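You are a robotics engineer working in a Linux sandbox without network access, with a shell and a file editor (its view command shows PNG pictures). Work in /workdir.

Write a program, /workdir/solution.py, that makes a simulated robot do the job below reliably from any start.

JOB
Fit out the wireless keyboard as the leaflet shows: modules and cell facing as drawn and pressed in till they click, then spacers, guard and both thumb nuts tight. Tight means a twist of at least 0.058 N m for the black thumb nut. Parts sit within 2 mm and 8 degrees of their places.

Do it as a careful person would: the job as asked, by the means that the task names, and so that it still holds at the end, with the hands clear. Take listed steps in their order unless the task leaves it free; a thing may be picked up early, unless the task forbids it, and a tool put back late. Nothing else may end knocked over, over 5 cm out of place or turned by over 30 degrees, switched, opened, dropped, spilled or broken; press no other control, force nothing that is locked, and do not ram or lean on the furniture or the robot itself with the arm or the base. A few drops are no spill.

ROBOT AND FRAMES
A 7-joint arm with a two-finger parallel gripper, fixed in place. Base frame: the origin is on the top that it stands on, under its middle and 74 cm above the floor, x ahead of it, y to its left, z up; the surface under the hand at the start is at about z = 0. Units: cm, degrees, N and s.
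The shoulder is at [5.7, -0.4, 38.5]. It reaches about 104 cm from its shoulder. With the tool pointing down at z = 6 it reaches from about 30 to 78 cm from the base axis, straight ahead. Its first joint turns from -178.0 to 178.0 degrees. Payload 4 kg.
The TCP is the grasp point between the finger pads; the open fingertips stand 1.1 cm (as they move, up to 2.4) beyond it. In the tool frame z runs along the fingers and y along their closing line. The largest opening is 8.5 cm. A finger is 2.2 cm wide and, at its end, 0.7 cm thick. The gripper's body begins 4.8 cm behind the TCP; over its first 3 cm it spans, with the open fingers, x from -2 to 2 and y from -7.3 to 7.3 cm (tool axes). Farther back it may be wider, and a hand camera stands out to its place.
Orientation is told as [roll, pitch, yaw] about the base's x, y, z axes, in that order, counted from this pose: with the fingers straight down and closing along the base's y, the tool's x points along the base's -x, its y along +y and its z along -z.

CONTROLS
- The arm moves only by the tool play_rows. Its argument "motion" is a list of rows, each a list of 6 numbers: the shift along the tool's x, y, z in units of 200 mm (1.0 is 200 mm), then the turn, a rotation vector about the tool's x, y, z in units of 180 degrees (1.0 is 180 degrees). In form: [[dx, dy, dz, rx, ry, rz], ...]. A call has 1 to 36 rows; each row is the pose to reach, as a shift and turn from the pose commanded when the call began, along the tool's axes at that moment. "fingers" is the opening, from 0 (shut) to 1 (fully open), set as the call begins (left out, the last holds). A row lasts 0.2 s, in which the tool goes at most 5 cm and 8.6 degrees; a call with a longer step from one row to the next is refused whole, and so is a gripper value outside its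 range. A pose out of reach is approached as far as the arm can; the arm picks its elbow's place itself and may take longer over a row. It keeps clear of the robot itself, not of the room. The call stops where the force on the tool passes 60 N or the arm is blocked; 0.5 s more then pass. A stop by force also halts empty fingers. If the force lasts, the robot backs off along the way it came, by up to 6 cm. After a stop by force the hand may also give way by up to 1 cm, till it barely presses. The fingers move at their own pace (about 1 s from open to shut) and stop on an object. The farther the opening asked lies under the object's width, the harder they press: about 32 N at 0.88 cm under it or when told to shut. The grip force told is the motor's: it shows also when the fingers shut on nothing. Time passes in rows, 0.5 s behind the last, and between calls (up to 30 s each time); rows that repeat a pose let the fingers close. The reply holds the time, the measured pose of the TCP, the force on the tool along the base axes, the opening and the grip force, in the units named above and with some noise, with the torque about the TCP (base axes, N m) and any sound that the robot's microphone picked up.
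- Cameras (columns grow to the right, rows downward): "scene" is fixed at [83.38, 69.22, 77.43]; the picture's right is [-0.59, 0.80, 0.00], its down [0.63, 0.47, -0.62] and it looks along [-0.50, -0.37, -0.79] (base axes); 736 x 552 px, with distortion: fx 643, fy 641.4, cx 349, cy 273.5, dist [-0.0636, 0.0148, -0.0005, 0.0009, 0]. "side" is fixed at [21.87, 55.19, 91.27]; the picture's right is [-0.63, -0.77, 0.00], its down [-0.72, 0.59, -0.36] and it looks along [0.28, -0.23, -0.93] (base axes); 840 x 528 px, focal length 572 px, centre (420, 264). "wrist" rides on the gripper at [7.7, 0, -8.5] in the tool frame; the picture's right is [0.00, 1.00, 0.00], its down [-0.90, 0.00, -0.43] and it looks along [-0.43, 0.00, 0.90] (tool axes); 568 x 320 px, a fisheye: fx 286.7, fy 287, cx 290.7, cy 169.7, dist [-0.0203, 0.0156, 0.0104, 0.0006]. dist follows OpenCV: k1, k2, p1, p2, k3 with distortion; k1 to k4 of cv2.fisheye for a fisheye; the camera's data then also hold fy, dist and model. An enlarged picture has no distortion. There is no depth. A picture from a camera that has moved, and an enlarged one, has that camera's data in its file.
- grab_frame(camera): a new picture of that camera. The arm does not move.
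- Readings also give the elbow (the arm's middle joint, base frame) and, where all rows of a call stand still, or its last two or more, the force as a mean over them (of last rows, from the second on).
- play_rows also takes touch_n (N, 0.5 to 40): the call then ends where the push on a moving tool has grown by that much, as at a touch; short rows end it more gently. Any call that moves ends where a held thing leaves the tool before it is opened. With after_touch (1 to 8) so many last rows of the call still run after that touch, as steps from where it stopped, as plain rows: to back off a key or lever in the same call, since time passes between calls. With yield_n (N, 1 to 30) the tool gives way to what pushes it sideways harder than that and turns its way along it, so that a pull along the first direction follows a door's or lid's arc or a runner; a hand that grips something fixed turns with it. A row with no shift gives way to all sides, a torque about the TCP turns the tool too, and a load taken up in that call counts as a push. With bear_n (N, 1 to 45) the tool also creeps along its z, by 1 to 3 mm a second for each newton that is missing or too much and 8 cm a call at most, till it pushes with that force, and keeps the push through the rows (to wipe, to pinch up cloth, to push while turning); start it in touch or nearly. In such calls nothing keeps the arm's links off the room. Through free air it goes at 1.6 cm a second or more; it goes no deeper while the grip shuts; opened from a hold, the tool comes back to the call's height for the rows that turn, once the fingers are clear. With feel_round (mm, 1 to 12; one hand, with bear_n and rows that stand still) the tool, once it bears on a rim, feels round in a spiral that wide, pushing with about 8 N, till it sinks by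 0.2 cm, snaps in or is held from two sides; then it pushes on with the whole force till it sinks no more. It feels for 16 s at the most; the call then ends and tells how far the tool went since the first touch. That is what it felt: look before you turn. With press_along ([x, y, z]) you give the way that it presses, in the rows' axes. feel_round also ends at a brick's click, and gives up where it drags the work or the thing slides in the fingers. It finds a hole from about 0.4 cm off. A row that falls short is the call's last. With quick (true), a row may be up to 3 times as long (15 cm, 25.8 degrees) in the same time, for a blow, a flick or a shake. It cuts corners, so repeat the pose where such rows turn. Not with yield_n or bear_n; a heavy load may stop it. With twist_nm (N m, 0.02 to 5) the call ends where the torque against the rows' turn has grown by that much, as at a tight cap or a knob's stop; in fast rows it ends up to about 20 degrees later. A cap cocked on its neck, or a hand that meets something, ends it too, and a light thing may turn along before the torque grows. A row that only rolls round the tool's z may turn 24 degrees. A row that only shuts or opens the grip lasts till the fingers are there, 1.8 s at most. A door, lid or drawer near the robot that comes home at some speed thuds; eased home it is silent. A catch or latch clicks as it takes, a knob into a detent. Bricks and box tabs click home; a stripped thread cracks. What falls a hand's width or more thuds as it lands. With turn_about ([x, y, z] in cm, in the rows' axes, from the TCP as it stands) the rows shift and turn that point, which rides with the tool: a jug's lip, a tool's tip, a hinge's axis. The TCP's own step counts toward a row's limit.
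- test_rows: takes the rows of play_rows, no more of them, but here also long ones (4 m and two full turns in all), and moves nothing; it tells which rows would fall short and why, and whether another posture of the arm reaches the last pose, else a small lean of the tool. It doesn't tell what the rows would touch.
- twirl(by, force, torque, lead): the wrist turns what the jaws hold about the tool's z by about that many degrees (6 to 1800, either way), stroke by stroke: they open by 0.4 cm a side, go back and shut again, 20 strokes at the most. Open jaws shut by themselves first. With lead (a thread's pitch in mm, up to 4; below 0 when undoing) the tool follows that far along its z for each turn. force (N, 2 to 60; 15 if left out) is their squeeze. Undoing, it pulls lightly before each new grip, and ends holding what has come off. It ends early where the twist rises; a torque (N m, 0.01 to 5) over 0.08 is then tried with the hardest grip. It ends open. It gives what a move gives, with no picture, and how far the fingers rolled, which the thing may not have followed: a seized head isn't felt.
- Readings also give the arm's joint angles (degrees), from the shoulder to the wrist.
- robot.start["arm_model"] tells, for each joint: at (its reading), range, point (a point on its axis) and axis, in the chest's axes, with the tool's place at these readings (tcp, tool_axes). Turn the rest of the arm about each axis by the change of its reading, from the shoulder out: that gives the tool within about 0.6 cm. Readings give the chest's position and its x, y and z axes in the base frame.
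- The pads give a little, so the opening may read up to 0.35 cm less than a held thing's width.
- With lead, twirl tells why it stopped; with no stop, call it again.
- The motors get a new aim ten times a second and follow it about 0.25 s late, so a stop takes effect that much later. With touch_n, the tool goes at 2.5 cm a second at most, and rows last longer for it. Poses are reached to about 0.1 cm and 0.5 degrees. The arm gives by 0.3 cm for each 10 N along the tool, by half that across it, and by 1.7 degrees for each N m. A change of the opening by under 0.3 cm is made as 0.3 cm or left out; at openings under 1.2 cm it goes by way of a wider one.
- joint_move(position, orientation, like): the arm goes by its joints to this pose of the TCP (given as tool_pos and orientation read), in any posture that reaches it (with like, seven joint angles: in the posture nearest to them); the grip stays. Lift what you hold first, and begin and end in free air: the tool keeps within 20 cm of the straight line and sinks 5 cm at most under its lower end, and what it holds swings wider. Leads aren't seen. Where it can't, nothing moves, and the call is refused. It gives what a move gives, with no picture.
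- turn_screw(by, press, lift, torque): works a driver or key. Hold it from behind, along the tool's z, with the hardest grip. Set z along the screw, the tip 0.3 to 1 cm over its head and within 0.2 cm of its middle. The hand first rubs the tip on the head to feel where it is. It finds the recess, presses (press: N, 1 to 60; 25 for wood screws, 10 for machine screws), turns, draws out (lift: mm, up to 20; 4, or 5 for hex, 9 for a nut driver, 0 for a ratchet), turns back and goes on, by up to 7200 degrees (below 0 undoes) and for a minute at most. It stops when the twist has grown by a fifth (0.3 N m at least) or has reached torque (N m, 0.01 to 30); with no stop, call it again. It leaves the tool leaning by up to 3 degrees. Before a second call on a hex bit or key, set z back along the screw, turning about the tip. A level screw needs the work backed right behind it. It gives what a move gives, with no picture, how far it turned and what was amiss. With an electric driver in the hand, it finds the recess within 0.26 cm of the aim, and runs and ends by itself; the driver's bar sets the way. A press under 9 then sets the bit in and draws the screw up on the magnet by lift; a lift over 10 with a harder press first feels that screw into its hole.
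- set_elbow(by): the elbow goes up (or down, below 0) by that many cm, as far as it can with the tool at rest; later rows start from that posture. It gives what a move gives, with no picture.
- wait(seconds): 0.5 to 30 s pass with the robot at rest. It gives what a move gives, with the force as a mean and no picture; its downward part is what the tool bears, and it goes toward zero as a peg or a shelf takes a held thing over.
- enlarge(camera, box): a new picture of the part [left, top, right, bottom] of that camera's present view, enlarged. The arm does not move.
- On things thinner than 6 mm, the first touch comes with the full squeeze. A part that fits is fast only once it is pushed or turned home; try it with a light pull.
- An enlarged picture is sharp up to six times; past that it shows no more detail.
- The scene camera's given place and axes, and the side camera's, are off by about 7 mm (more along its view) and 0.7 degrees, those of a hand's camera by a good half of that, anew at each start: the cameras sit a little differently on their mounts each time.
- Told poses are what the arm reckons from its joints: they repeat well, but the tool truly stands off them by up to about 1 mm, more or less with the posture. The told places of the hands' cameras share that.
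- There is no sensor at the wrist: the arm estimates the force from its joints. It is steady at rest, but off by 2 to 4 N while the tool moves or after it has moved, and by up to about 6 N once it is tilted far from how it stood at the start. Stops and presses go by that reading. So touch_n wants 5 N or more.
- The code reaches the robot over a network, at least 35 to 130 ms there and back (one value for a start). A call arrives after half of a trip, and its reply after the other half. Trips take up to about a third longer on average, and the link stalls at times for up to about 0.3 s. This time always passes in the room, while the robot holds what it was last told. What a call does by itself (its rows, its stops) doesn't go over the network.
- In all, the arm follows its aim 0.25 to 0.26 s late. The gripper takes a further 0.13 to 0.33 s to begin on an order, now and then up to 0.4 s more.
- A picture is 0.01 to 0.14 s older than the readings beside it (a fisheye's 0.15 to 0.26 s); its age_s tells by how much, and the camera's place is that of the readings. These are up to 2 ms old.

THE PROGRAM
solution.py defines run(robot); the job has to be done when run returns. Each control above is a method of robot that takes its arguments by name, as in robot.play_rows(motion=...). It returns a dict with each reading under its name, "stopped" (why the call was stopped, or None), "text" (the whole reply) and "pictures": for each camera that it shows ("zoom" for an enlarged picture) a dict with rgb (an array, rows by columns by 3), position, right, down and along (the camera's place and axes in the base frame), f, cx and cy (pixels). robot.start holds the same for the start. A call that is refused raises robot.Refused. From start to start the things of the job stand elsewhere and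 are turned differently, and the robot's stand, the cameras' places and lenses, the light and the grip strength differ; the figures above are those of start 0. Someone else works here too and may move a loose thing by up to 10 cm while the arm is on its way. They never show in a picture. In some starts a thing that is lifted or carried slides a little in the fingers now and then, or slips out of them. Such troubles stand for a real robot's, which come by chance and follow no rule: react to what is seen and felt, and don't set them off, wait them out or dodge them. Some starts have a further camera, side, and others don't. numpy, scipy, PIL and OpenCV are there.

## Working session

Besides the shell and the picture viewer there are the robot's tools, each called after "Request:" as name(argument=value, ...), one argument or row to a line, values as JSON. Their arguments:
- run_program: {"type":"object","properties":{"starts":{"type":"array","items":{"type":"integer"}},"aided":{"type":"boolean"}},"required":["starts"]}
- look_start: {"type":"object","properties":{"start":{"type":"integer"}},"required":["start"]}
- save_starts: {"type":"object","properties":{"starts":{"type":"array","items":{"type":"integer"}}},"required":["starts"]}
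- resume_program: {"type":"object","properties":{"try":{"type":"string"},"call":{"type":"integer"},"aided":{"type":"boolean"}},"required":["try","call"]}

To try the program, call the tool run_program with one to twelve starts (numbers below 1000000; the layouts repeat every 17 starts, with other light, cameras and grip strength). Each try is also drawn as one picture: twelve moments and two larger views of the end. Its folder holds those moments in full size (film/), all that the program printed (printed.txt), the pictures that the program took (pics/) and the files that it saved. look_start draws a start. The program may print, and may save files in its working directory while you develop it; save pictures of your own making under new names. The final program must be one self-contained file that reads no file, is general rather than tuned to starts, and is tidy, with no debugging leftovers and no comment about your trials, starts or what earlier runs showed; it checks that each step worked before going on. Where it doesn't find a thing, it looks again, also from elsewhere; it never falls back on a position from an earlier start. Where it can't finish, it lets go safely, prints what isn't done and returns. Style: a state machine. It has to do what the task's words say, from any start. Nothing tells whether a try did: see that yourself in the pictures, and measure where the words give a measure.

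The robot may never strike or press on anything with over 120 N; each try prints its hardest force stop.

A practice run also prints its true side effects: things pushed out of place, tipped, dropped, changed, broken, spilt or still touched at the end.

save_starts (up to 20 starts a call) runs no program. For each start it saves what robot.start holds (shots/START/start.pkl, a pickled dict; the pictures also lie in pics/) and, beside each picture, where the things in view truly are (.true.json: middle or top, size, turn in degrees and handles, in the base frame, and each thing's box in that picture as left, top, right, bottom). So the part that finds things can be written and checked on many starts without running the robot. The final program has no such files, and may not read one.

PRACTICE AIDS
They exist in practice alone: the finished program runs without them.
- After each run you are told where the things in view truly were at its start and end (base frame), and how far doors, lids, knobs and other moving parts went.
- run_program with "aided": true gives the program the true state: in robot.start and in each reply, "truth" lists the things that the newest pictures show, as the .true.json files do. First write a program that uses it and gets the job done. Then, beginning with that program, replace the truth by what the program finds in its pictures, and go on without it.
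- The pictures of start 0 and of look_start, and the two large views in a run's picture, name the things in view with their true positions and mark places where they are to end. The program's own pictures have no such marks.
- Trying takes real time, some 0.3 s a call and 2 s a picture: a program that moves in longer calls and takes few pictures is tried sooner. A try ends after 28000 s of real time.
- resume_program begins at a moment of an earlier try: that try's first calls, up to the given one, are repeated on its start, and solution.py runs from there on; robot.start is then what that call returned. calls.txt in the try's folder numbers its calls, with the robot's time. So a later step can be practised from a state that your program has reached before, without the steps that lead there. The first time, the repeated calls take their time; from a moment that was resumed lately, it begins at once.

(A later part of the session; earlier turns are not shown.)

View /workdir/v/nut.png

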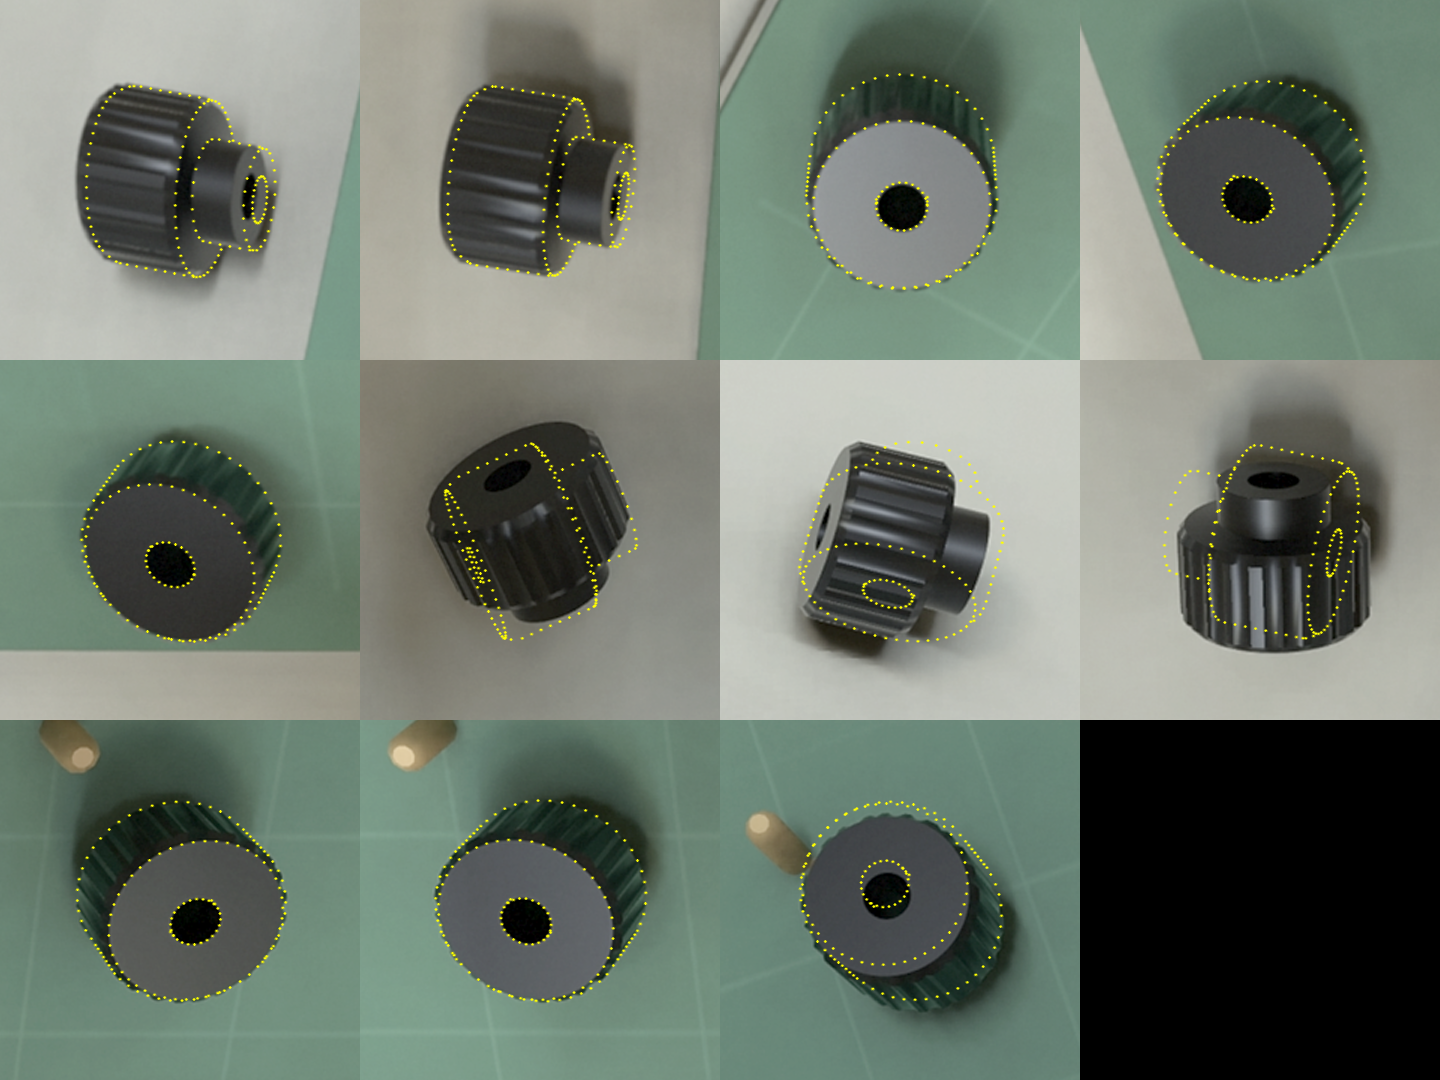

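```bash
cd /workdir; ls -la . src dev dev/cal | head -120; wc -l src/*.py
```

```text
.:
total 72
drwxr-xr-x  9 agent agent  4096 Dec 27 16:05 .
drwxr-xr-x 22 root  root   4096 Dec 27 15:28 ..
drwxr-xr-x  3 agent agent  4096 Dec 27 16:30 dev
drwxr-xr-x  2 agent agent  4096 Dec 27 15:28 pics
drwxr-xr-x 24 agent agent  4096 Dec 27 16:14 runs
drwxr-xr-x 39 agent agent  4096 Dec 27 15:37 shots
-rw-r--r--  1 agent agent 36595 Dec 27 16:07 solution.py
drwxr-xr-x  2 agent agent  4096 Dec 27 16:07 src
drwxr-xr-x  3 agent agent  4096 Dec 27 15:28 start0
drwxr-xr-x  2 agent agent  4096 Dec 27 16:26 v

dev:
total 988
drwxr-xr-x 3 agent agent   4096 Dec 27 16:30 .
drwxr-xr-x 9 agent agent   4096 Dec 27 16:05 ..
-rw-r--r-- 1 agent agent   3879 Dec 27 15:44 ba.py
-rw-r--r-- 1 agent agent  12461 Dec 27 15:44 ba3.pkl
-rw-r--r-- 1 agent agent   4425 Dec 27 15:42 base.py
drwxr-xr-x 2 agent agent   4096 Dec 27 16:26 cal
-rw-r--r-- 1 agent agent   2655 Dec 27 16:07 collect.py
-rw-r--r-- 1 agent agent 869582 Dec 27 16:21 cols.pkl
-rw-r--r-- 1 agent agent   2055 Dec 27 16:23 ds.py
-rw-r--r-- 1 agent agent   1416 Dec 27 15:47 e1.py
-rw-r--r-- 1 agent agent   3013 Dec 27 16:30 fit2.py
-rw-r--r-- 1 agent agent   2170 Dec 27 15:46 fit_kb.py
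-rw-r--r-- 1 agent agent   2283 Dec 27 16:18 fit_parts.py
-rw-r--r-- 1 agent agent   1028 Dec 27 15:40 mont.py
-rw-r--r-- 1 agent agent   1408 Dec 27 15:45 ortho.py
-rw-r--r-- 1 agent agent    143 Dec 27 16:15 t1.py
-rw-r--r-- 1 agent agent    588 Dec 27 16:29 t10.py
-rw-r--r-- 1 agent agent   1284 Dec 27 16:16 t2.py
-rw-r--r-- 1 agent agent    654 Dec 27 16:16 t3.py
-rw-r--r-- 1 agent agent    623 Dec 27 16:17 t4.py
-rw-r--r-- 1 agent agent   1018 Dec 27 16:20 t5.py
-rw-r--r-- 1 agent agent   1493 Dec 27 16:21 t6.py
-rw-r--r-- 1 agent agent    749 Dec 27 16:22 t7.py
-rw-r--r-- 1 agent agent   1719 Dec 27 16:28 t8.py
-rw-r--r-- 1 agent agent    869 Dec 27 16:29 t9.py
-rw-r--r-- 1 agent agent   2090 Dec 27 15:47 t_board.py
-rw-r--r-- 1 agent agent   1010 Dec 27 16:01 t_grip.py
-rw-r--r-- 1 agent agent    642 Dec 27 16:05 t_kin.py
-rw-r--r-- 1 agent agent   1226 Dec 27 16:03 t_stand.py
-rw-r--r-- 1 agent agent   6715 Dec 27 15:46 vis0.py

dev/cal:
total 108
drwxr-xr-x 2 agent agent 4096 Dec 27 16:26 .
drwxr-xr-x 3 agent agent 4096 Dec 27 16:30 ..
-rw-r--r-- 1 agent agent  539 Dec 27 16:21 0.pkl
-rw-r--r-- 1 agent agent  539 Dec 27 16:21 1.pkl
-rw-r--r-- 1 agent agent  539 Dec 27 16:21 10.pkl
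-rw-r--r-- 1 agent agent  539 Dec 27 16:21 11.pkl
-rw-r--r-- 1 agent agent  539 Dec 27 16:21 12.pkl
-rw-r--r-- 1 agent agent  539 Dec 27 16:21 13.pkl
-rw-r--r-- 1 agent agent  539 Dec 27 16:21 14.pkl
-rw-r--r-- 1 agent agent  539 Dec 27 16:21 15.pkl
-rw-r--r-- 1 agent agent  539 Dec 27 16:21 16.pkl
-rw-r--r-- 1 agent agent  539 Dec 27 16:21 2.pkl
-rw-r--r-- 1 agent agent  539 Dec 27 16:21 3.pkl
-rw-r--r-- 1 agent agent  539 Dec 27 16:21 4.pkl
-rw-r--r-- 1 agent agent  539 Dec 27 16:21 5.pkl
-rw-r--r-- 1 agent agent  539 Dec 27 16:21 6.pkl
-rw-r--r-- 1 agent agent  539 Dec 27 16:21 7.pkl
-rw-r--r-- 1 agent agent  539 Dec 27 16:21 8.pkl
-rw-r--r-- 1 agent agent  539 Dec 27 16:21 9.pkl
-rw-r--r-- 1 agent agent 3283 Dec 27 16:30 blue.pkl
-rw-r--r-- 1 agent agent 3284 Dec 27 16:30 cell.pkl
-rw-r--r-- 1 agent agent 6412 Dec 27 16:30 nut.pkl
-rw-r--r-- 1 agent agent 3286 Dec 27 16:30 purple.pkl
-rw-r--r-- 1 agent agent 3285 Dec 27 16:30 red.pkl
-rw-r--r-- 1 agent agent 6412 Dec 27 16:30 spacer.pkl

src:
total 64
drwxr-xr-x 2 agent agent  4096 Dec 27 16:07 .
drwxr-xr-x 9 agent agent  4096 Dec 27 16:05 ..
-rw-r--r-- 1 agent agent  6410 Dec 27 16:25 s0_geom.py
-rw-r--r-- 1 agent agent  4582 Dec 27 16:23 s1_models.py
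-rw-r--r-- 1 agent agent 14149 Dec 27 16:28 s2_vision.py
-rw-r--r-- 1 agent agent  6670 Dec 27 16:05 s3_arm.py
-rw-r--r-- 1 agent agent  4674 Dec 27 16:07 s4_plan.py
-rw-r--r-- 1 agent agent  7559 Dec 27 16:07 s5_eyes.py
  171 src/s0_geom.py
   73 src/s1_models.py
  258 src/s2_vision.py
  141 src/s3_arm.py
   98 src/s4_plan.py
  128 src/s5_eyes.py
  869 total
```

```bash
cd /workdir; cat src/s0_geom.py src/s1_models.py
```

```text
"""Fits out the wireless keyboard: three modules, the cell, two spacers, the guard and two thumb nuts.

Lengths are in cm, angles in degrees, and poses are 4 x 4 matrices in the robot's base frame.
Every thing is known as a set of painted convex solids. The same solids serve to find it in the
pictures and to keep the hand clear of it.
"""
import itertools

import cv2
import numpy as np
from scipy.ndimage import gaussian_filter
from scipy.optimize import least_squares
from scipy.spatial import ConvexHull
from scipy.spatial.transform import Rotation

X, Y, Z = np.eye(3)


class Setback(Exception):
    """A step did not work; the state machine decides how to go on."""


# ---------------------------------------------------------------- geometry

def turn(vector):
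    return cv2.Rodrigues(np.radians(np.asarray(vector, float)))[0]


def turn_of(R):
    return np.degrees(Rotation.from_matrix(R[:3, :3]).as_rotvec())


def pose(p=(0, 0, 0), R=None):
    T = np.eye(4)
    T[:3, 3] = p
    if R is not None:
        T[:3, :3] = R
    return T


def inverse(T):
    return pose(-T[:3, :3].T @ T[:3, 3], T[:3, :3].T)


def carry(T, points):
    return np.asarray(points, float) @ T[:3, :3].T + T[:3, 3]


def nudged(T, shift=(0, 0, 0), spin=(0, 0, 0)):
    """The pose shifted, and turned about its own origin, along the axes of its parent frame."""
    return pose(T[:3, 3] + shift, turn(spin) @ T[:3, :3])


def gap(A, B):
    """The shift and the turn that lead from pose A to pose B."""
    return np.r_[B[:3, 3] - A[:3, 3], turn_of(B[:3, :3] @ A[:3, :3].T)]


def norm(v):
    return np.linalg.norm(v, axis=-1)


def unit(v):
    return v / (norm(v)[..., None] + 1e-12)


def angle(a, b):
    return np.degrees(np.arccos(np.clip(unit(a) @ unit(b), -1, 1)))


def wrap(a):
    return (a + 180) % 360 - 180


def heading(v):
    return np.degrees(np.arctan2(v[1], v[0]))


def righting(a, b=Z):
    """The least turn that brings direction a to direction b."""
    axis = np.cross(a, b)
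    return turn(unit(axis if norm(axis) > 1e-9 else np.cross(a, X + 0.3 * Y)) * angle(a, b))


def level(T, z):
    """The pose set upright at the height z."""
    return pose([T[0, 3], T[1, 3], z], righting(T[:3, 2]) @ T[:3, :3])


def hand_axes(azimuth, pitch=0.0, roll=0.0):
    """Fingers down and the camera toward azimuth; a pitch above 0 leans the hand away from the camera's side."""
    return turn(Z * azimuth) @ np.diag([1.0, -1.0, -1.0]) @ turn(Y * pitch) @ turn(X * roll)


def span(half, middle=0.0):
    return middle - half, middle + half


def box(x, y, z):
    return np.array(list(itertools.product(x, y, z)), float)


def ring(radius, z, sides=24, at=(0, 0)):
    a = np.arange(sides) * 2 * np.pi / sides
    return np.c_[at[0] + radius * np.cos(a), at[1] + radius * np.sin(a), np.full(sides, z)]


def rod(radius, z, sides=24, at=(0, 0)):
    return np.vstack([ring(radius, height, sides, at) for height in z])


def skin(x, y, z, step):
    """Points spread over the faces of a box."""
    axes = [np.linspace(a, b, max(2, int(np.ceil(abs(b - a) / step)) + 1)) for a, b in (x, y, z)]
    grid = box(*axes)
    return grid[((grid == grid.min(0)) | (grid == grid.max(0))).any(1)]


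class Shape:
    """Painted convex solids, with points strung along their edges."""

    def __init__(self, solids, spacing=0.1):
        self.paints = np.array([paint for paint, _ in solids])
        self.solids = [np.asarray(points, float) for _, points in solids]
        self.corners = np.vstack(self.solids)
        planes, edges = [], []
        for k, points in enumerate(self.solids):
            hull = ConvexHull(points)
            faces = hull.equations
            planes.append(np.unique(faces.round(6), axis=0))
            for i, j in [(i, j) for i, row in enumerate(hull.neighbors) for j in row if j > i]:
                bend = faces[i, :3] @ faces[j, :3]
                a, b = points[list(set(hull.simplices[i]) & set(hull.simplices[j]))]
                if bend < 0.99999 and norm(b - a) > 0.01:
                    count = max(1, int(norm(b - a) / spacing))
                    rest = np.r_[unit(b - a), faces[i, :3], faces[j, :3], bend > 0.85, k]
                    edges += [np.r_[a + (b - a) * (n + 0.5) / count, rest] for n in range(count)]
        self.first = np.cumsum([0] + [len(p) for p in planes[:-1]])
        self.planes = np.vstack(planes).astype(np.float32)
        edges = np.array(edges)
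        self.dots, self.tangents, self.left, self.right = np.split(edges[:, :12], 4, axis=1)
        self.smooth, self.owner = edges[:, 12] > 0, edges[:, 13].astype(int)
        self.bold = np.array([norm(np.ptp(points, axis=0)) > 0.65 for points in self.solids])[self.owner]

    def cast(self, origin, rays):
        """For each ray, the solid that it meets first (-1 for none) and how far off that is."""
        slope = self.planes[:, :3] @ rays.T.astype(np.float32)
        slope[slope == 0] = 1e-9
        far = -(self.planes[:, :3] @ origin + self.planes[:, 3]).astype(np.float32)[:, None] / slope
        enter = np.maximum.reduceat(np.where(slope < 0, far, -np.inf), self.first)
        leave = np.minimum.reduceat(np.where(slope > 0, far, np.inf), self.first)
        enter[(enter >= leave) | (enter < 0)] = np.inf
        depth = enter.min(0)
        return np.where(np.isfinite(depth), enter.argmin(0), -1), depth

    def edges_seen(self, eye, fine=True):
        """The indices of the edge points that show from there; those of tiny solids only if fine."""
        toward = eye - self.dots
        left, right = (self.left * toward).sum(1) > 0, (self.right * toward).sum(1) > 0
        index = np.flatnonzero(np.where(self.smooth, left != right, left | right) & (self.bold | fine)
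                               & (self.paints[self.owner] != "unseen"))
        toward, aside = toward[index], 0.02 * unit(np.cross(self.tangents[index], toward[index]))
        open_air = self.cast(eye, unit(-toward))[1] > norm(toward) - np.where(self.smooth[index], 0.3, 0.03)
        beside = [self.cast(eye, unit(s * aside - toward))[0] == self.owner[index] for s in (-1, 1)]
        return index[open_air & (beside[0] | beside[1])]

    def distance(self, points):
        """How far each point lies outside the solids, at the least."""
        heights = self.planes[:, :3] @ points.T.astype(np.float32) + self.planes[:, 3:]
        return np.maximum.reduceat(heights, self.first).min(0)


# ---------------------------------------------------------------- the things

COLOURS = dict(white=(200, 200, 200), black=(35, 35, 38), hole=(5, 5, 5), blue=(30, 50, 130), red=(150, 40, 35),
               purple=(80, 35, 110), gold=(170, 135, 65), steel=(120, 120, 120), unseen=(170, 170, 160))

# Each paint's shades, from the dullest to the one under glare.
SHADES = dict(blue=[(12, 22, 60), (25, 42, 105), (70, 80, 145), (165, 168, 200)],
              red=[(70, 12, 14), (140, 30, 34), (160, 85, 92), (215, 175, 185)],
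              purple=[(45, 18, 70), (90, 45, 130), (130, 100, 160), (185, 165, 205)],
              green=[(8, 42, 18), (28, 95, 48), (60, 160, 95), (85, 170, 115)],
              gold=[(22, 35, 10), (55, 65, 22), (100, 75, 22), (185, 135, 45), (235, 210, 110)],
              black=[(8, 18, 14), (12, 12, 12), (30, 30, 33), (65, 65, 72)],
              steel=[(85, 85, 85), (140, 140, 145), (245, 245, 255)],
              hole=[(0, 0, 0), (12, 7, 3)])

# The kit's frame lies on the table under the middle of the green board: x to the right, y toward the leaflet.
BOARD_TOP, DECK, ROW = 1.0, 2.2, -0.65
SOCKET_TOP, STUD_TOP, STUDS, HOLDER = DECK + 0.7, DECK + 2.89, (-9.4, 9.4), -5.8
SOCKETS = dict(blue=(-1.6, 1.052, 1.675, 0.762, 12), red=(2.3, 0.921, 0.914, 0.635, 6), purple=(6.0, 0.67, 1.294, 0.381, 9))


def keyboard_solids():
    solids = [("white", box(span(10.2), (-5.0, 2.17), (DECK - 0.01, DECK))),
              ("unseen", box(span(9.65), (-10.4, -4.65), (DECK, DECK + 1.65)))]
    for paint, (x, half_x, half_y, row, count) in SOCKETS.items():
        solids += [(paint, box(span(half_x + 0.257, x), span(half_y + 0.257, ROW), (DECK, DECK + 0.003))),
                   ("black", box(span(half_x, x), span(half_y, ROW), (DECK, SOCKET_TOP)))]
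    for x in STUDS:
        solids += [("gold", rod(0.553, (DECK, DECK + 0.003), 24, (x, ROW))),
                   ("steel", np.vstack([rod(0.198, (DECK, STUD_TOP - 0.19), 16, (x, ROW)), ring(0.08, STUD_TOP, 16, (x, ROW))]))]
    solids.append(("black", box(span(0.941, HOLDER), span(2.843, ROW), (DECK, DECK + 0.163))))
    for paint, side in (("red", 1), ("black", -1)):
        solids.append((paint, box(span(0.589, HOLDER), span(0.137, ROW + side * 2.708), (DECK, DECK + 1.378))))
        solids += [("steel", box(span(0.084, HOLDER + x), span(0.3, ROW + side * 1.8), (DECK, DECK + 1.08))) for x in (-0.841, 0.841)]
    return solids


KEYBOARD = Shape(keyboard_solids(), 0.15)
FIXTURES = Shape([("unseen", box(span(29), span(11.5), (0, BOARD_TOP))), ("unseen", box(span(11.1), (-11.5, 2.9), (0, DECK)))], 5)
STAND = Shape([("unseen", box((-9, 15), (-12, 23), (0, 10.3))), ("unseen", rod(6, (0, 30), 8, (6, 0))),
               ("unseen", rod(5, (0, 90), 8, (-3, 17)))], 50)
LEAFLET_ZONE = Shape([("unseen", [(x, y, z) for x in (-34, 34) for y, z in ((12, 0), (26, 27), (40, 27), (40, 0))])], 50)



def module_solids(paint, half_x, half_y, fittings, pads=True):
    """A module's frame lies in the middle of its board; its marked end is toward y."""
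    row, count = SOCKETS[paint][3:]
    solids = [(paint, box(span(half_x), span(half_y), span(0.08)))]
    solids += [(finish, box(span(half), y, (0.08, 0.08 + height))) for finish, half, y, height in fittings]
    for x in (-row, row):
        solids.append(("black", box(span(0.125, x), span(0.127 * count), (-0.33, -0.08))))
        for y in (np.arange(count) - (count - 1) / 2) * 0.254:
            solids.append(("gold", box(span(0.034, x), span(0.034, y), (-0.93, -0.33))))
            solids += [("gold", rod(0.097, (0.08, 0.082), 12, (x, y)))] * pads
    return solids


def lying(points):
    return points[:, [0, 2, 1]]


SHAPES = dict(
    blue=Shape(module_solids("blue", 0.9, 1.65, [("steel", 0.43, (1.02, 1.73), 0.31), ("black", 0.35, (-0.6, 0.1), 0.09)])),
    red=Shape(module_solids("red", 0.8, 1.4, [("steel", 0.49, (-1.19, 0.28), 0.23)])),
    purple=Shape(module_solids("purple", 0.7, 1.9, [("black", 0.6, (-1.8, 1.2), 0.21), ("gold", 0.45, (1.2, 1.91), 0.11)], False)),
    cell=Shape([("green", lying(rod(0.7, (-2.3, 1.2)))), ("red", lying(rod(0.7, (1.2, 2.35)))),
                ("steel", lying(rod(0.68, (-2.5, -2.3)))), ("steel", lying(rod(0.27, (2.35, 2.5))))]),
    spacer=Shape([("gold", rod(0.6, span(1.0), 6)), ("hole", rod(0.23, span(1.002), 6))]),
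    nut=Shape([("black", np.vstack([rod(0.79, (-0.33, 0.33)), rod(0.7, span(0.42))])), ("black", rod(0.47, (-0.88, -0.42))),
               ("hole", rod(0.21, (-0.882, 0.422)))]))
ORIGIN = dict(blue=0.93, red=0.93, purple=0.93, cell=0.7, spacer=1.0, nut=0.88)
```

```bash
cd /workdir; cat src/s2_vision.py
```

```text
# ---------------------------------------------------------------- pictures

class View:
    """An enlarged picture and the pose of the camera that took it."""

    def __init__(self, picture, correction, white=(1, 1, 1)):
        axes = np.array([picture["right"], picture["down"], picture["along"]]).T
        self.told = pose(picture["position"], Rotation.from_matrix(axes).as_matrix())
        self.pose = self.told @ correction
        self.f, self.centre = picture["f"], np.array([picture["cx"], picture["cy"]])
        self.image = cv2.GaussianBlur(np.float32(picture["rgb"] / white), (0, 0), 0.8)
        self.size = np.array(self.image.shape[1::-1])
        self.masks = []

    @property
    def eye(self):
        return self.pose[:3, 3]

    def project(self, points):
        q = (points - self.eye) @ self.pose[:3, :3]
        return q[..., :2] / np.maximum(q[..., 2:], 1e-3) * self.f + self.centre

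    def rays(self, pixels):
        flat = (pixels - self.centre) / self.f
        return unit(np.concatenate([flat, np.ones_like(flat[..., :1])], -1) @ self.pose[:3, :3].T)

    def holds(self, pixels, border=3):
        return ((pixels >= border) & (pixels < self.size - border)).all(-1)

    def scale(self, point):
        """Pixels for each cm at that point."""
        return self.f / ((point - self.eye) @ self.pose[:3, 2])

    def sample(self, pixels, blur=0.0):
        image = cv2.GaussianBlur(self.image, (0, 0), blur) if blur > 0.5 else self.image
        pixels = pixels.astype(np.float32)
        return cv2.remap(image, pixels[..., 0], pixels[..., 1], cv2.INTER_LINEAR, borderMode=cv2.BORDER_REPLICATE)

    def cast(self, shape, T, rays):
        return shape.cast(carry(inverse(T), self.eye), rays @ T[:3, :3])

    def hidden(self, rays, depth):
        """Which rays meet one of the things in front (masks) short of the given depth."""
        covered = np.zeros(len(rays), bool)
        for shape, T in self.masks:
            covered |= self.cast(shape, T, rays)[1] < depth
        return covered


def outline(shape, T, view, fine=True):
    """The edge points that the view shows, with their pixels and their normals in the picture."""
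    index = shape.edges_seen(carry(inverse(T), view.eye), fine)
    points = carry(T, shape.dots[index])
    pixels = view.project(points)
    normals = unit(view.project(points + 0.01 * shape.tangents[index] @ T[:3, :3].T) - pixels)[:, ::-1] * [-1, 1]
    keep = view.holds(pixels, 5)
    for side in (-4, 4):
        keep &= ~view.hidden(view.rays(pixels + side * normals), norm(points - view.eye))
    return points[keep], pixels[keep], normals[keep]


def edge_offsets(view, pixels, normals, reach):
    """Along each normal, the offset of the nearest clear edge and its contrast."""
    steps = np.arange(-np.ceil(reach) - 2, np.ceil(reach) + 3)
    line = pixels[:, None] + normals[:, None] * steps[:, None]
    across = (normals[:, ::-1] * [1, -1])[:, None]
    colour = sum(view.sample(line + w * across) for w in (-2, 0, 2)) / 3
    slope = norm(colour[:, 2:] - colour[:, :-2]) / ((colour[:, 2:] + colour[:, :-2]).mean(2) / 2 + 40)
    before, here, after = slope[:, :-2], slope[:, 1:-1], slope[:, 2:]
    steps = steps[2:-2]
    merit = np.minimum(here, 0.4) * ((here >= before) & (here > after)) * np.exp(-0.5 * (steps / (0.6 * reach)) ** 2)
    pick = np.arange(len(pixels)), merit.argmax(1)
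    fine = 0.5 * (before - after)[pick] / ((before + after - 2 * here)[pick] - 1e-9)
    return steps[pick[1]] + np.clip(fine, -0.5, 0.5), here[pick] * (merit[pick] > 0)


class Fit:
    """A pose laid on the edges in pictures. support is the share of the outline that the pictures bear out."""

    def __init__(self, shape, T, views, reaches=(10, 6, 4, 3, 2), doubt=(1, 1, 1, 20, 20, 20)):
        play = [PLAY * view.scale(T[:3, 3]) if len(views) > 1 else 1e-3 for view in views for _ in "uv"]
        prior = np.diag(1 / np.square(np.r_[doubt, play]))
        self.pose, self.support, self.certainty = T, 0.0, prior[:6, :6]
        self.slips = np.zeros((len(views), 2))
        for reach in reaches:
            J, offsets, contrast = (np.concatenate(column) for column in zip(*(
                self.equations(shape, view, k, reach) for k, view in enumerate(views))))
            if len(J) < 10:
                return
            clear = np.clip((contrast - 0.02) / 0.08, 0, 1)
            step, pull = np.zeros(len(prior)), prior @ np.r_[gap(self.pose, T), -self.slips.ravel()]
            for width in np.maximum(0.7, 0.6 * reach * 0.75 ** np.arange(6)):
                weights = clear / (1 + ((offsets - J @ step) / width) ** 2) ** 2 / 4
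                normal = J.T @ (J * weights[:, None]) + prior
                step = np.linalg.solve(normal, J.T @ (weights * offsets) + pull)
            self.pose, self.certainty = nudged(self.pose, step[:3], step[3:6]), normal[:6, :6]
            self.slips += step[6:].reshape(-1, 2)
            self.support = np.mean(clear * (np.abs(offsets - J @ step) < 1.2))

    def equations(self, shape, view, k, reach):
        points, pixels, normals = outline(shape, self.pose, view, reach < 6)
        if not len(points):
            return np.zeros((0, 6 + self.slips.size)), [], []
        shift = np.stack([((view.project(points + 1e-4 * e) - pixels) * normals).sum(1) for e in (X, Y, Z)], 1) / 1e-4
        spin = np.radians(np.cross(points - self.pose[:3, 3], shift))
        slip = np.kron(np.eye(len(self.slips))[k], normals)
        return (np.hstack([shift, spin, slip]), *edge_offsets(view, pixels + self.slips[k], normals, reach))

PLAY=0.02

def pixel_grid(low, high, step):
    return np.dstack(np.meshgrid(np.arange(low[0], high[0], step), np.arange(low[1], high[1], step)))


def slide_onto(shape, T, view, reach, grain=0.15):
    """Slides a drawing of the shape over the picture by up to reach; gives the pose and how alike they are there."""
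    middle = carry(T, shape.corners.mean(0))
    step = max(2.0, grain * view.scale(middle))
    corners = view.project(carry(T, shape.corners))
    low, high = np.maximum(corners.min(0), 0), np.minimum(corners.max(0), view.size)
    if (high - low).min() < 8 * step:
        return T, 0.0
    grid = pixel_grid(low, high, step)
    rays = view.rays(grid.reshape(-1, 2))
    solid, depth = view.cast(shape, T, rays)
    drawing = np.float32([np.mean(COLOURS[paint]) for paint in shape.paints])[solid].reshape(grid.shape[:2])
    known = (np.isfinite(depth) & ~view.hidden(rays, depth)).reshape(grid.shape[:2]).astype(np.float32)
    margin = int(reach * view.scale(middle) / step) + 1
    seen = view.sample(pixel_grid(low - margin * step, high + margin * step, step), step / 2).mean(2)
    alike = np.nan_to_num(cv2.matchTemplate(seen, drawing, cv2.TM_CCOEFF_NORMED, mask=known), posinf=0, neginf=0)
    _, best, _, at = cv2.minMaxLoc(alike)
    ray = view.rays(view.project(middle) + (np.array(at) - margin) * step)
    return nudged(T, view.eye + ray * (middle - view.eye)[2] / ray[2] - middle), best



def tint(colours):
    """Colours in terms that shade changes little: two ratios and a muted brightness."""
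    logs = np.log(np.asarray(colours, np.float32) + 10)
    return np.stack([logs[..., 0] - logs[..., 1], logs[..., 2] - logs[..., 1], 0.15 * logs.mean(-1)], -1)


def likeness(tints, paint):
    """From 0 to 1, how well each tint goes with the range of the paint's shades."""
    least = np.full(tints.shape[:-1], np.inf, np.float32)
    shades = tint(SHADES[paint])
    for a, b in zip(shades, shades[1:]):
        share = np.clip((tints - a) @ (b - a) / ((b - a) @ (b - a)), 0, 1)
        least = np.minimum(least, norm(tints - a - share[..., None] * (b - a)))
    return 1 / (1 + (least / 0.1) ** 4)


def commonness(tints, examples):
    """From 0 to 1, how usual each tint is among the examples, or among their shadows."""
    def cells(values):
        return tuple(np.clip((values - [-1, -1, 0.3]) / 0.025, 0, [79, 79, 23]).astype(int).reshape(-1, 3).T)

    counts = np.zeros((80, 80, 24))
    for darker, weight in enumerate((1, 0.6, 0.4, 0.2, 0.1, 0.04)):
        np.add.at(counts, cells(examples - [0, 0, 0.03 * darker]), weight / len(examples))
    return np.tanh(gaussian_filter(counts, (1.2, 1.2, 0.8))[cells(tints)] / 0.001).reshape(tints.shape[:-1])


class Pattern:
    """Spots on a shape's faces and dots on its long edges, with the directions from which each one shows."""

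    def __init__(self, shape, marks):
        self.marks = np.array(marks)
        dice = np.random.default_rng(0)
        hulls = [ConvexHull(points) for points in shape.solids]
        triangles = np.vstack([hull.points[hull.simplices] for hull in hulls])
        areas = norm(np.cross(triangles[:, 1] - triangles[:, 0], triangles[:, 2] - triangles[:, 0])) / 2
        pick = np.searchsorted(np.cumsum(areas), (np.arange(500) + 0.5) / 500 * areas.sum())
        spots = (triangles[pick] * dice.dirichlet((1, 1, 1), 500)[..., None]).sum(1)
        normals = np.vstack([hull.equations[:, :3] for hull in hulls])[pick] * areas.sum() / 500
        paints = np.repeat(shape.paints, [len(hull.simplices) for hull in hulls])[pick]
        self.directions = unit(dice.normal(size=(400, 3)))
        exposed = np.array([shape.cast(eye, unit(spots - eye))[1] > norm(spots - eye) - 0.001 for eye in 19 * self.directions])
        keep = exposed.any(0)
        self.spots, self.normals, self.exposed = np.float32(spots[keep]), np.float32(normals[keep]), exposed[:, keep]
        self.paints, self.layers = np.unique(paints[keep], return_inverse=True)
        seen = [shape.edges_seen(eye, False) for eye in 19 * self.directions]
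        picks = np.array([index[np.linspace(0, len(index) - 1, 100).astype(int)] for index in seen])
        self.dots, self.tangents = np.float32(shape.dots[picks]), np.float32(shape.tangents[picks])
        self.length = np.array([len(index) for index in seen]) * 0.1


class Match:
    """Rates many poses of a pattern at once by the colours and the edges in one view."""
    STEP = 4

    def __init__(self, pattern, view, centre, radius):
        self.pattern, self.view, self.scale = pattern, view, view.scale(centre) / self.STEP
        grid = pixel_grid((0, 0), view.size, self.STEP)
        tints = tint(view.sample(grid, 1.5))
        shown = ~view.hidden(view.rays(grid.reshape(-1, 2)), norm(centre - view.eye) + 0.5).reshape(grid.shape[:2])
        around = shown & (norm(grid - view.project(centre)) > radius * view.scale(centre))
        usual = commonness(tints, tints[around if around.sum() > 500 else shown])
        maps = [np.clip(np.log((likeness(tints, paint) + 0.02) / (usual + 0.02)) / 3, -1, 1) for paint in pattern.paints]
        smooth = cv2.GaussianBlur(view.image, (0, 0), 1.2)
        dx, dy = (cv2.Sobel(smooth, -1, *order) / (smooth.mean(2, keepdims=True) + 40) for order in ((1, 0), (0, 1)))
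        twofold = np.dstack([(dx * dx - dy * dy).sum(2), 2 * (dx * dy).sum(2)])
        strength = norm(twofold)[..., None]
        maps += list(cv2.resize(twofold / (strength + 0.03), grid.shape[1::-1], interpolation=cv2.INTER_AREA).transpose(2, 0, 1))
        self.sharp = np.float32(maps) * shown

    def blur(self, width):
        self.maps = gaussian_filter(self.sharp, (0, width * self.scale, width * self.scale))
        self.maps[-2:] *= np.hypot(1, 1.6 * width * self.scale)
        self.maps[:, [0, -1]] = self.maps[:, :, [0, -1]] = 0

    def rate(self, R, t):
        pattern, view = self.pattern, self.view
        toward = np.float32((unit(view.eye - t)[:, None] @ R)[:, 0])
        side = (toward @ pattern.directions.T).argmax(1)
        axes, origin = np.float32(R.transpose(0, 2, 1) @ view.pose[:3, :3]), np.float32((t - view.eye) @ view.pose[:3, :3])[:, None]

        def cells(q):
            return [np.clip((q[..., k] / q[..., 2] * view.f + view.centre[k]) / self.STEP + 0.5, 0, size - 1).astype(np.int32)
                    for k, size in zip((1, 0), self.maps.shape[1:])]

        rows, columns = cells(pattern.spots @ axes + origin)
        colour = (np.maximum(toward @ pattern.normals.T, 0) * pattern.exposed[side] * self.maps[pattern.layers, rows, columns]).sum(1)
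        rows, columns = cells(pattern.dots[side] @ axes + origin)
        a, b = np.moveaxis((pattern.tangents[side] @ axes)[..., :2], 2, 0)
        edge = (b * b - a * a) * self.maps[-2, rows, columns] - 2 * a * b * self.maps[-1, rows, columns]
        return colour + EDGEW * pattern.length[side] * (edge - 0.3 * (a * a + b * b)).mean(1)


EDGEW=0.25
def search(pattern, views, R, t, count=4):
    """Breeds the best from many guesses at a pose; gives the leading ones that differ from each other."""
    dice = np.random.default_rng(0)
    matches = [Match(pattern, view, t.mean(0), norm(pattern.spots).max() + 0.5) for view in views]
    for width, kept, rounds in ((0.2, 200, 4), (0.1, 80, 5), (0.05, 30, 6), (0.025, 12, 6)):
        for match in matches:
            match.blur(width)
        merit = sum(match.rate(R, t) for match in matches)
        leaders = distinct(pattern.marks @ R.transpose(0, 2, 1) + t[:, None], merit, kept)
        R, t, merit = R[leaders], t[leaders], merit[leaders]
        for _ in range(rounds):
            size = width * dice.uniform(0.2, 1, (12, len(R), 1))
            young_R = Rotation.from_rotvec((dice.normal(size=(12, len(R), 3)) * size).reshape(-1, 3)).as_matrix() @ np.tile(R, (12, 1, 1))
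            young_t = (t + dice.normal(size=(12, len(R), 3)) * size).reshape(-1, 3)
            young = sum(match.rate(young_R, young_t) for match in matches)
            best = young.reshape(12, -1).argmax(0) * len(R) + np.arange(len(R))
            better = young[best] > merit
            R[better], t[better], merit[better] = young_R[best[better]], young_t[best[better]], young[best[better]]
    return [(merit[k], pose(t[k], R[k])) for k in distinct(pattern.marks @ R.transpose(0, 2, 1) + t[:, None], merit, count)]


def distinct(marks, merit, count):
    order, leaders = np.argsort(-merit), []
    while len(order) and len(leaders) < count:
        leaders.append(order[0])
        order = order[norm(marks[order] - marks[order[0]]).max(1) > 0.3]
    return leaders
```

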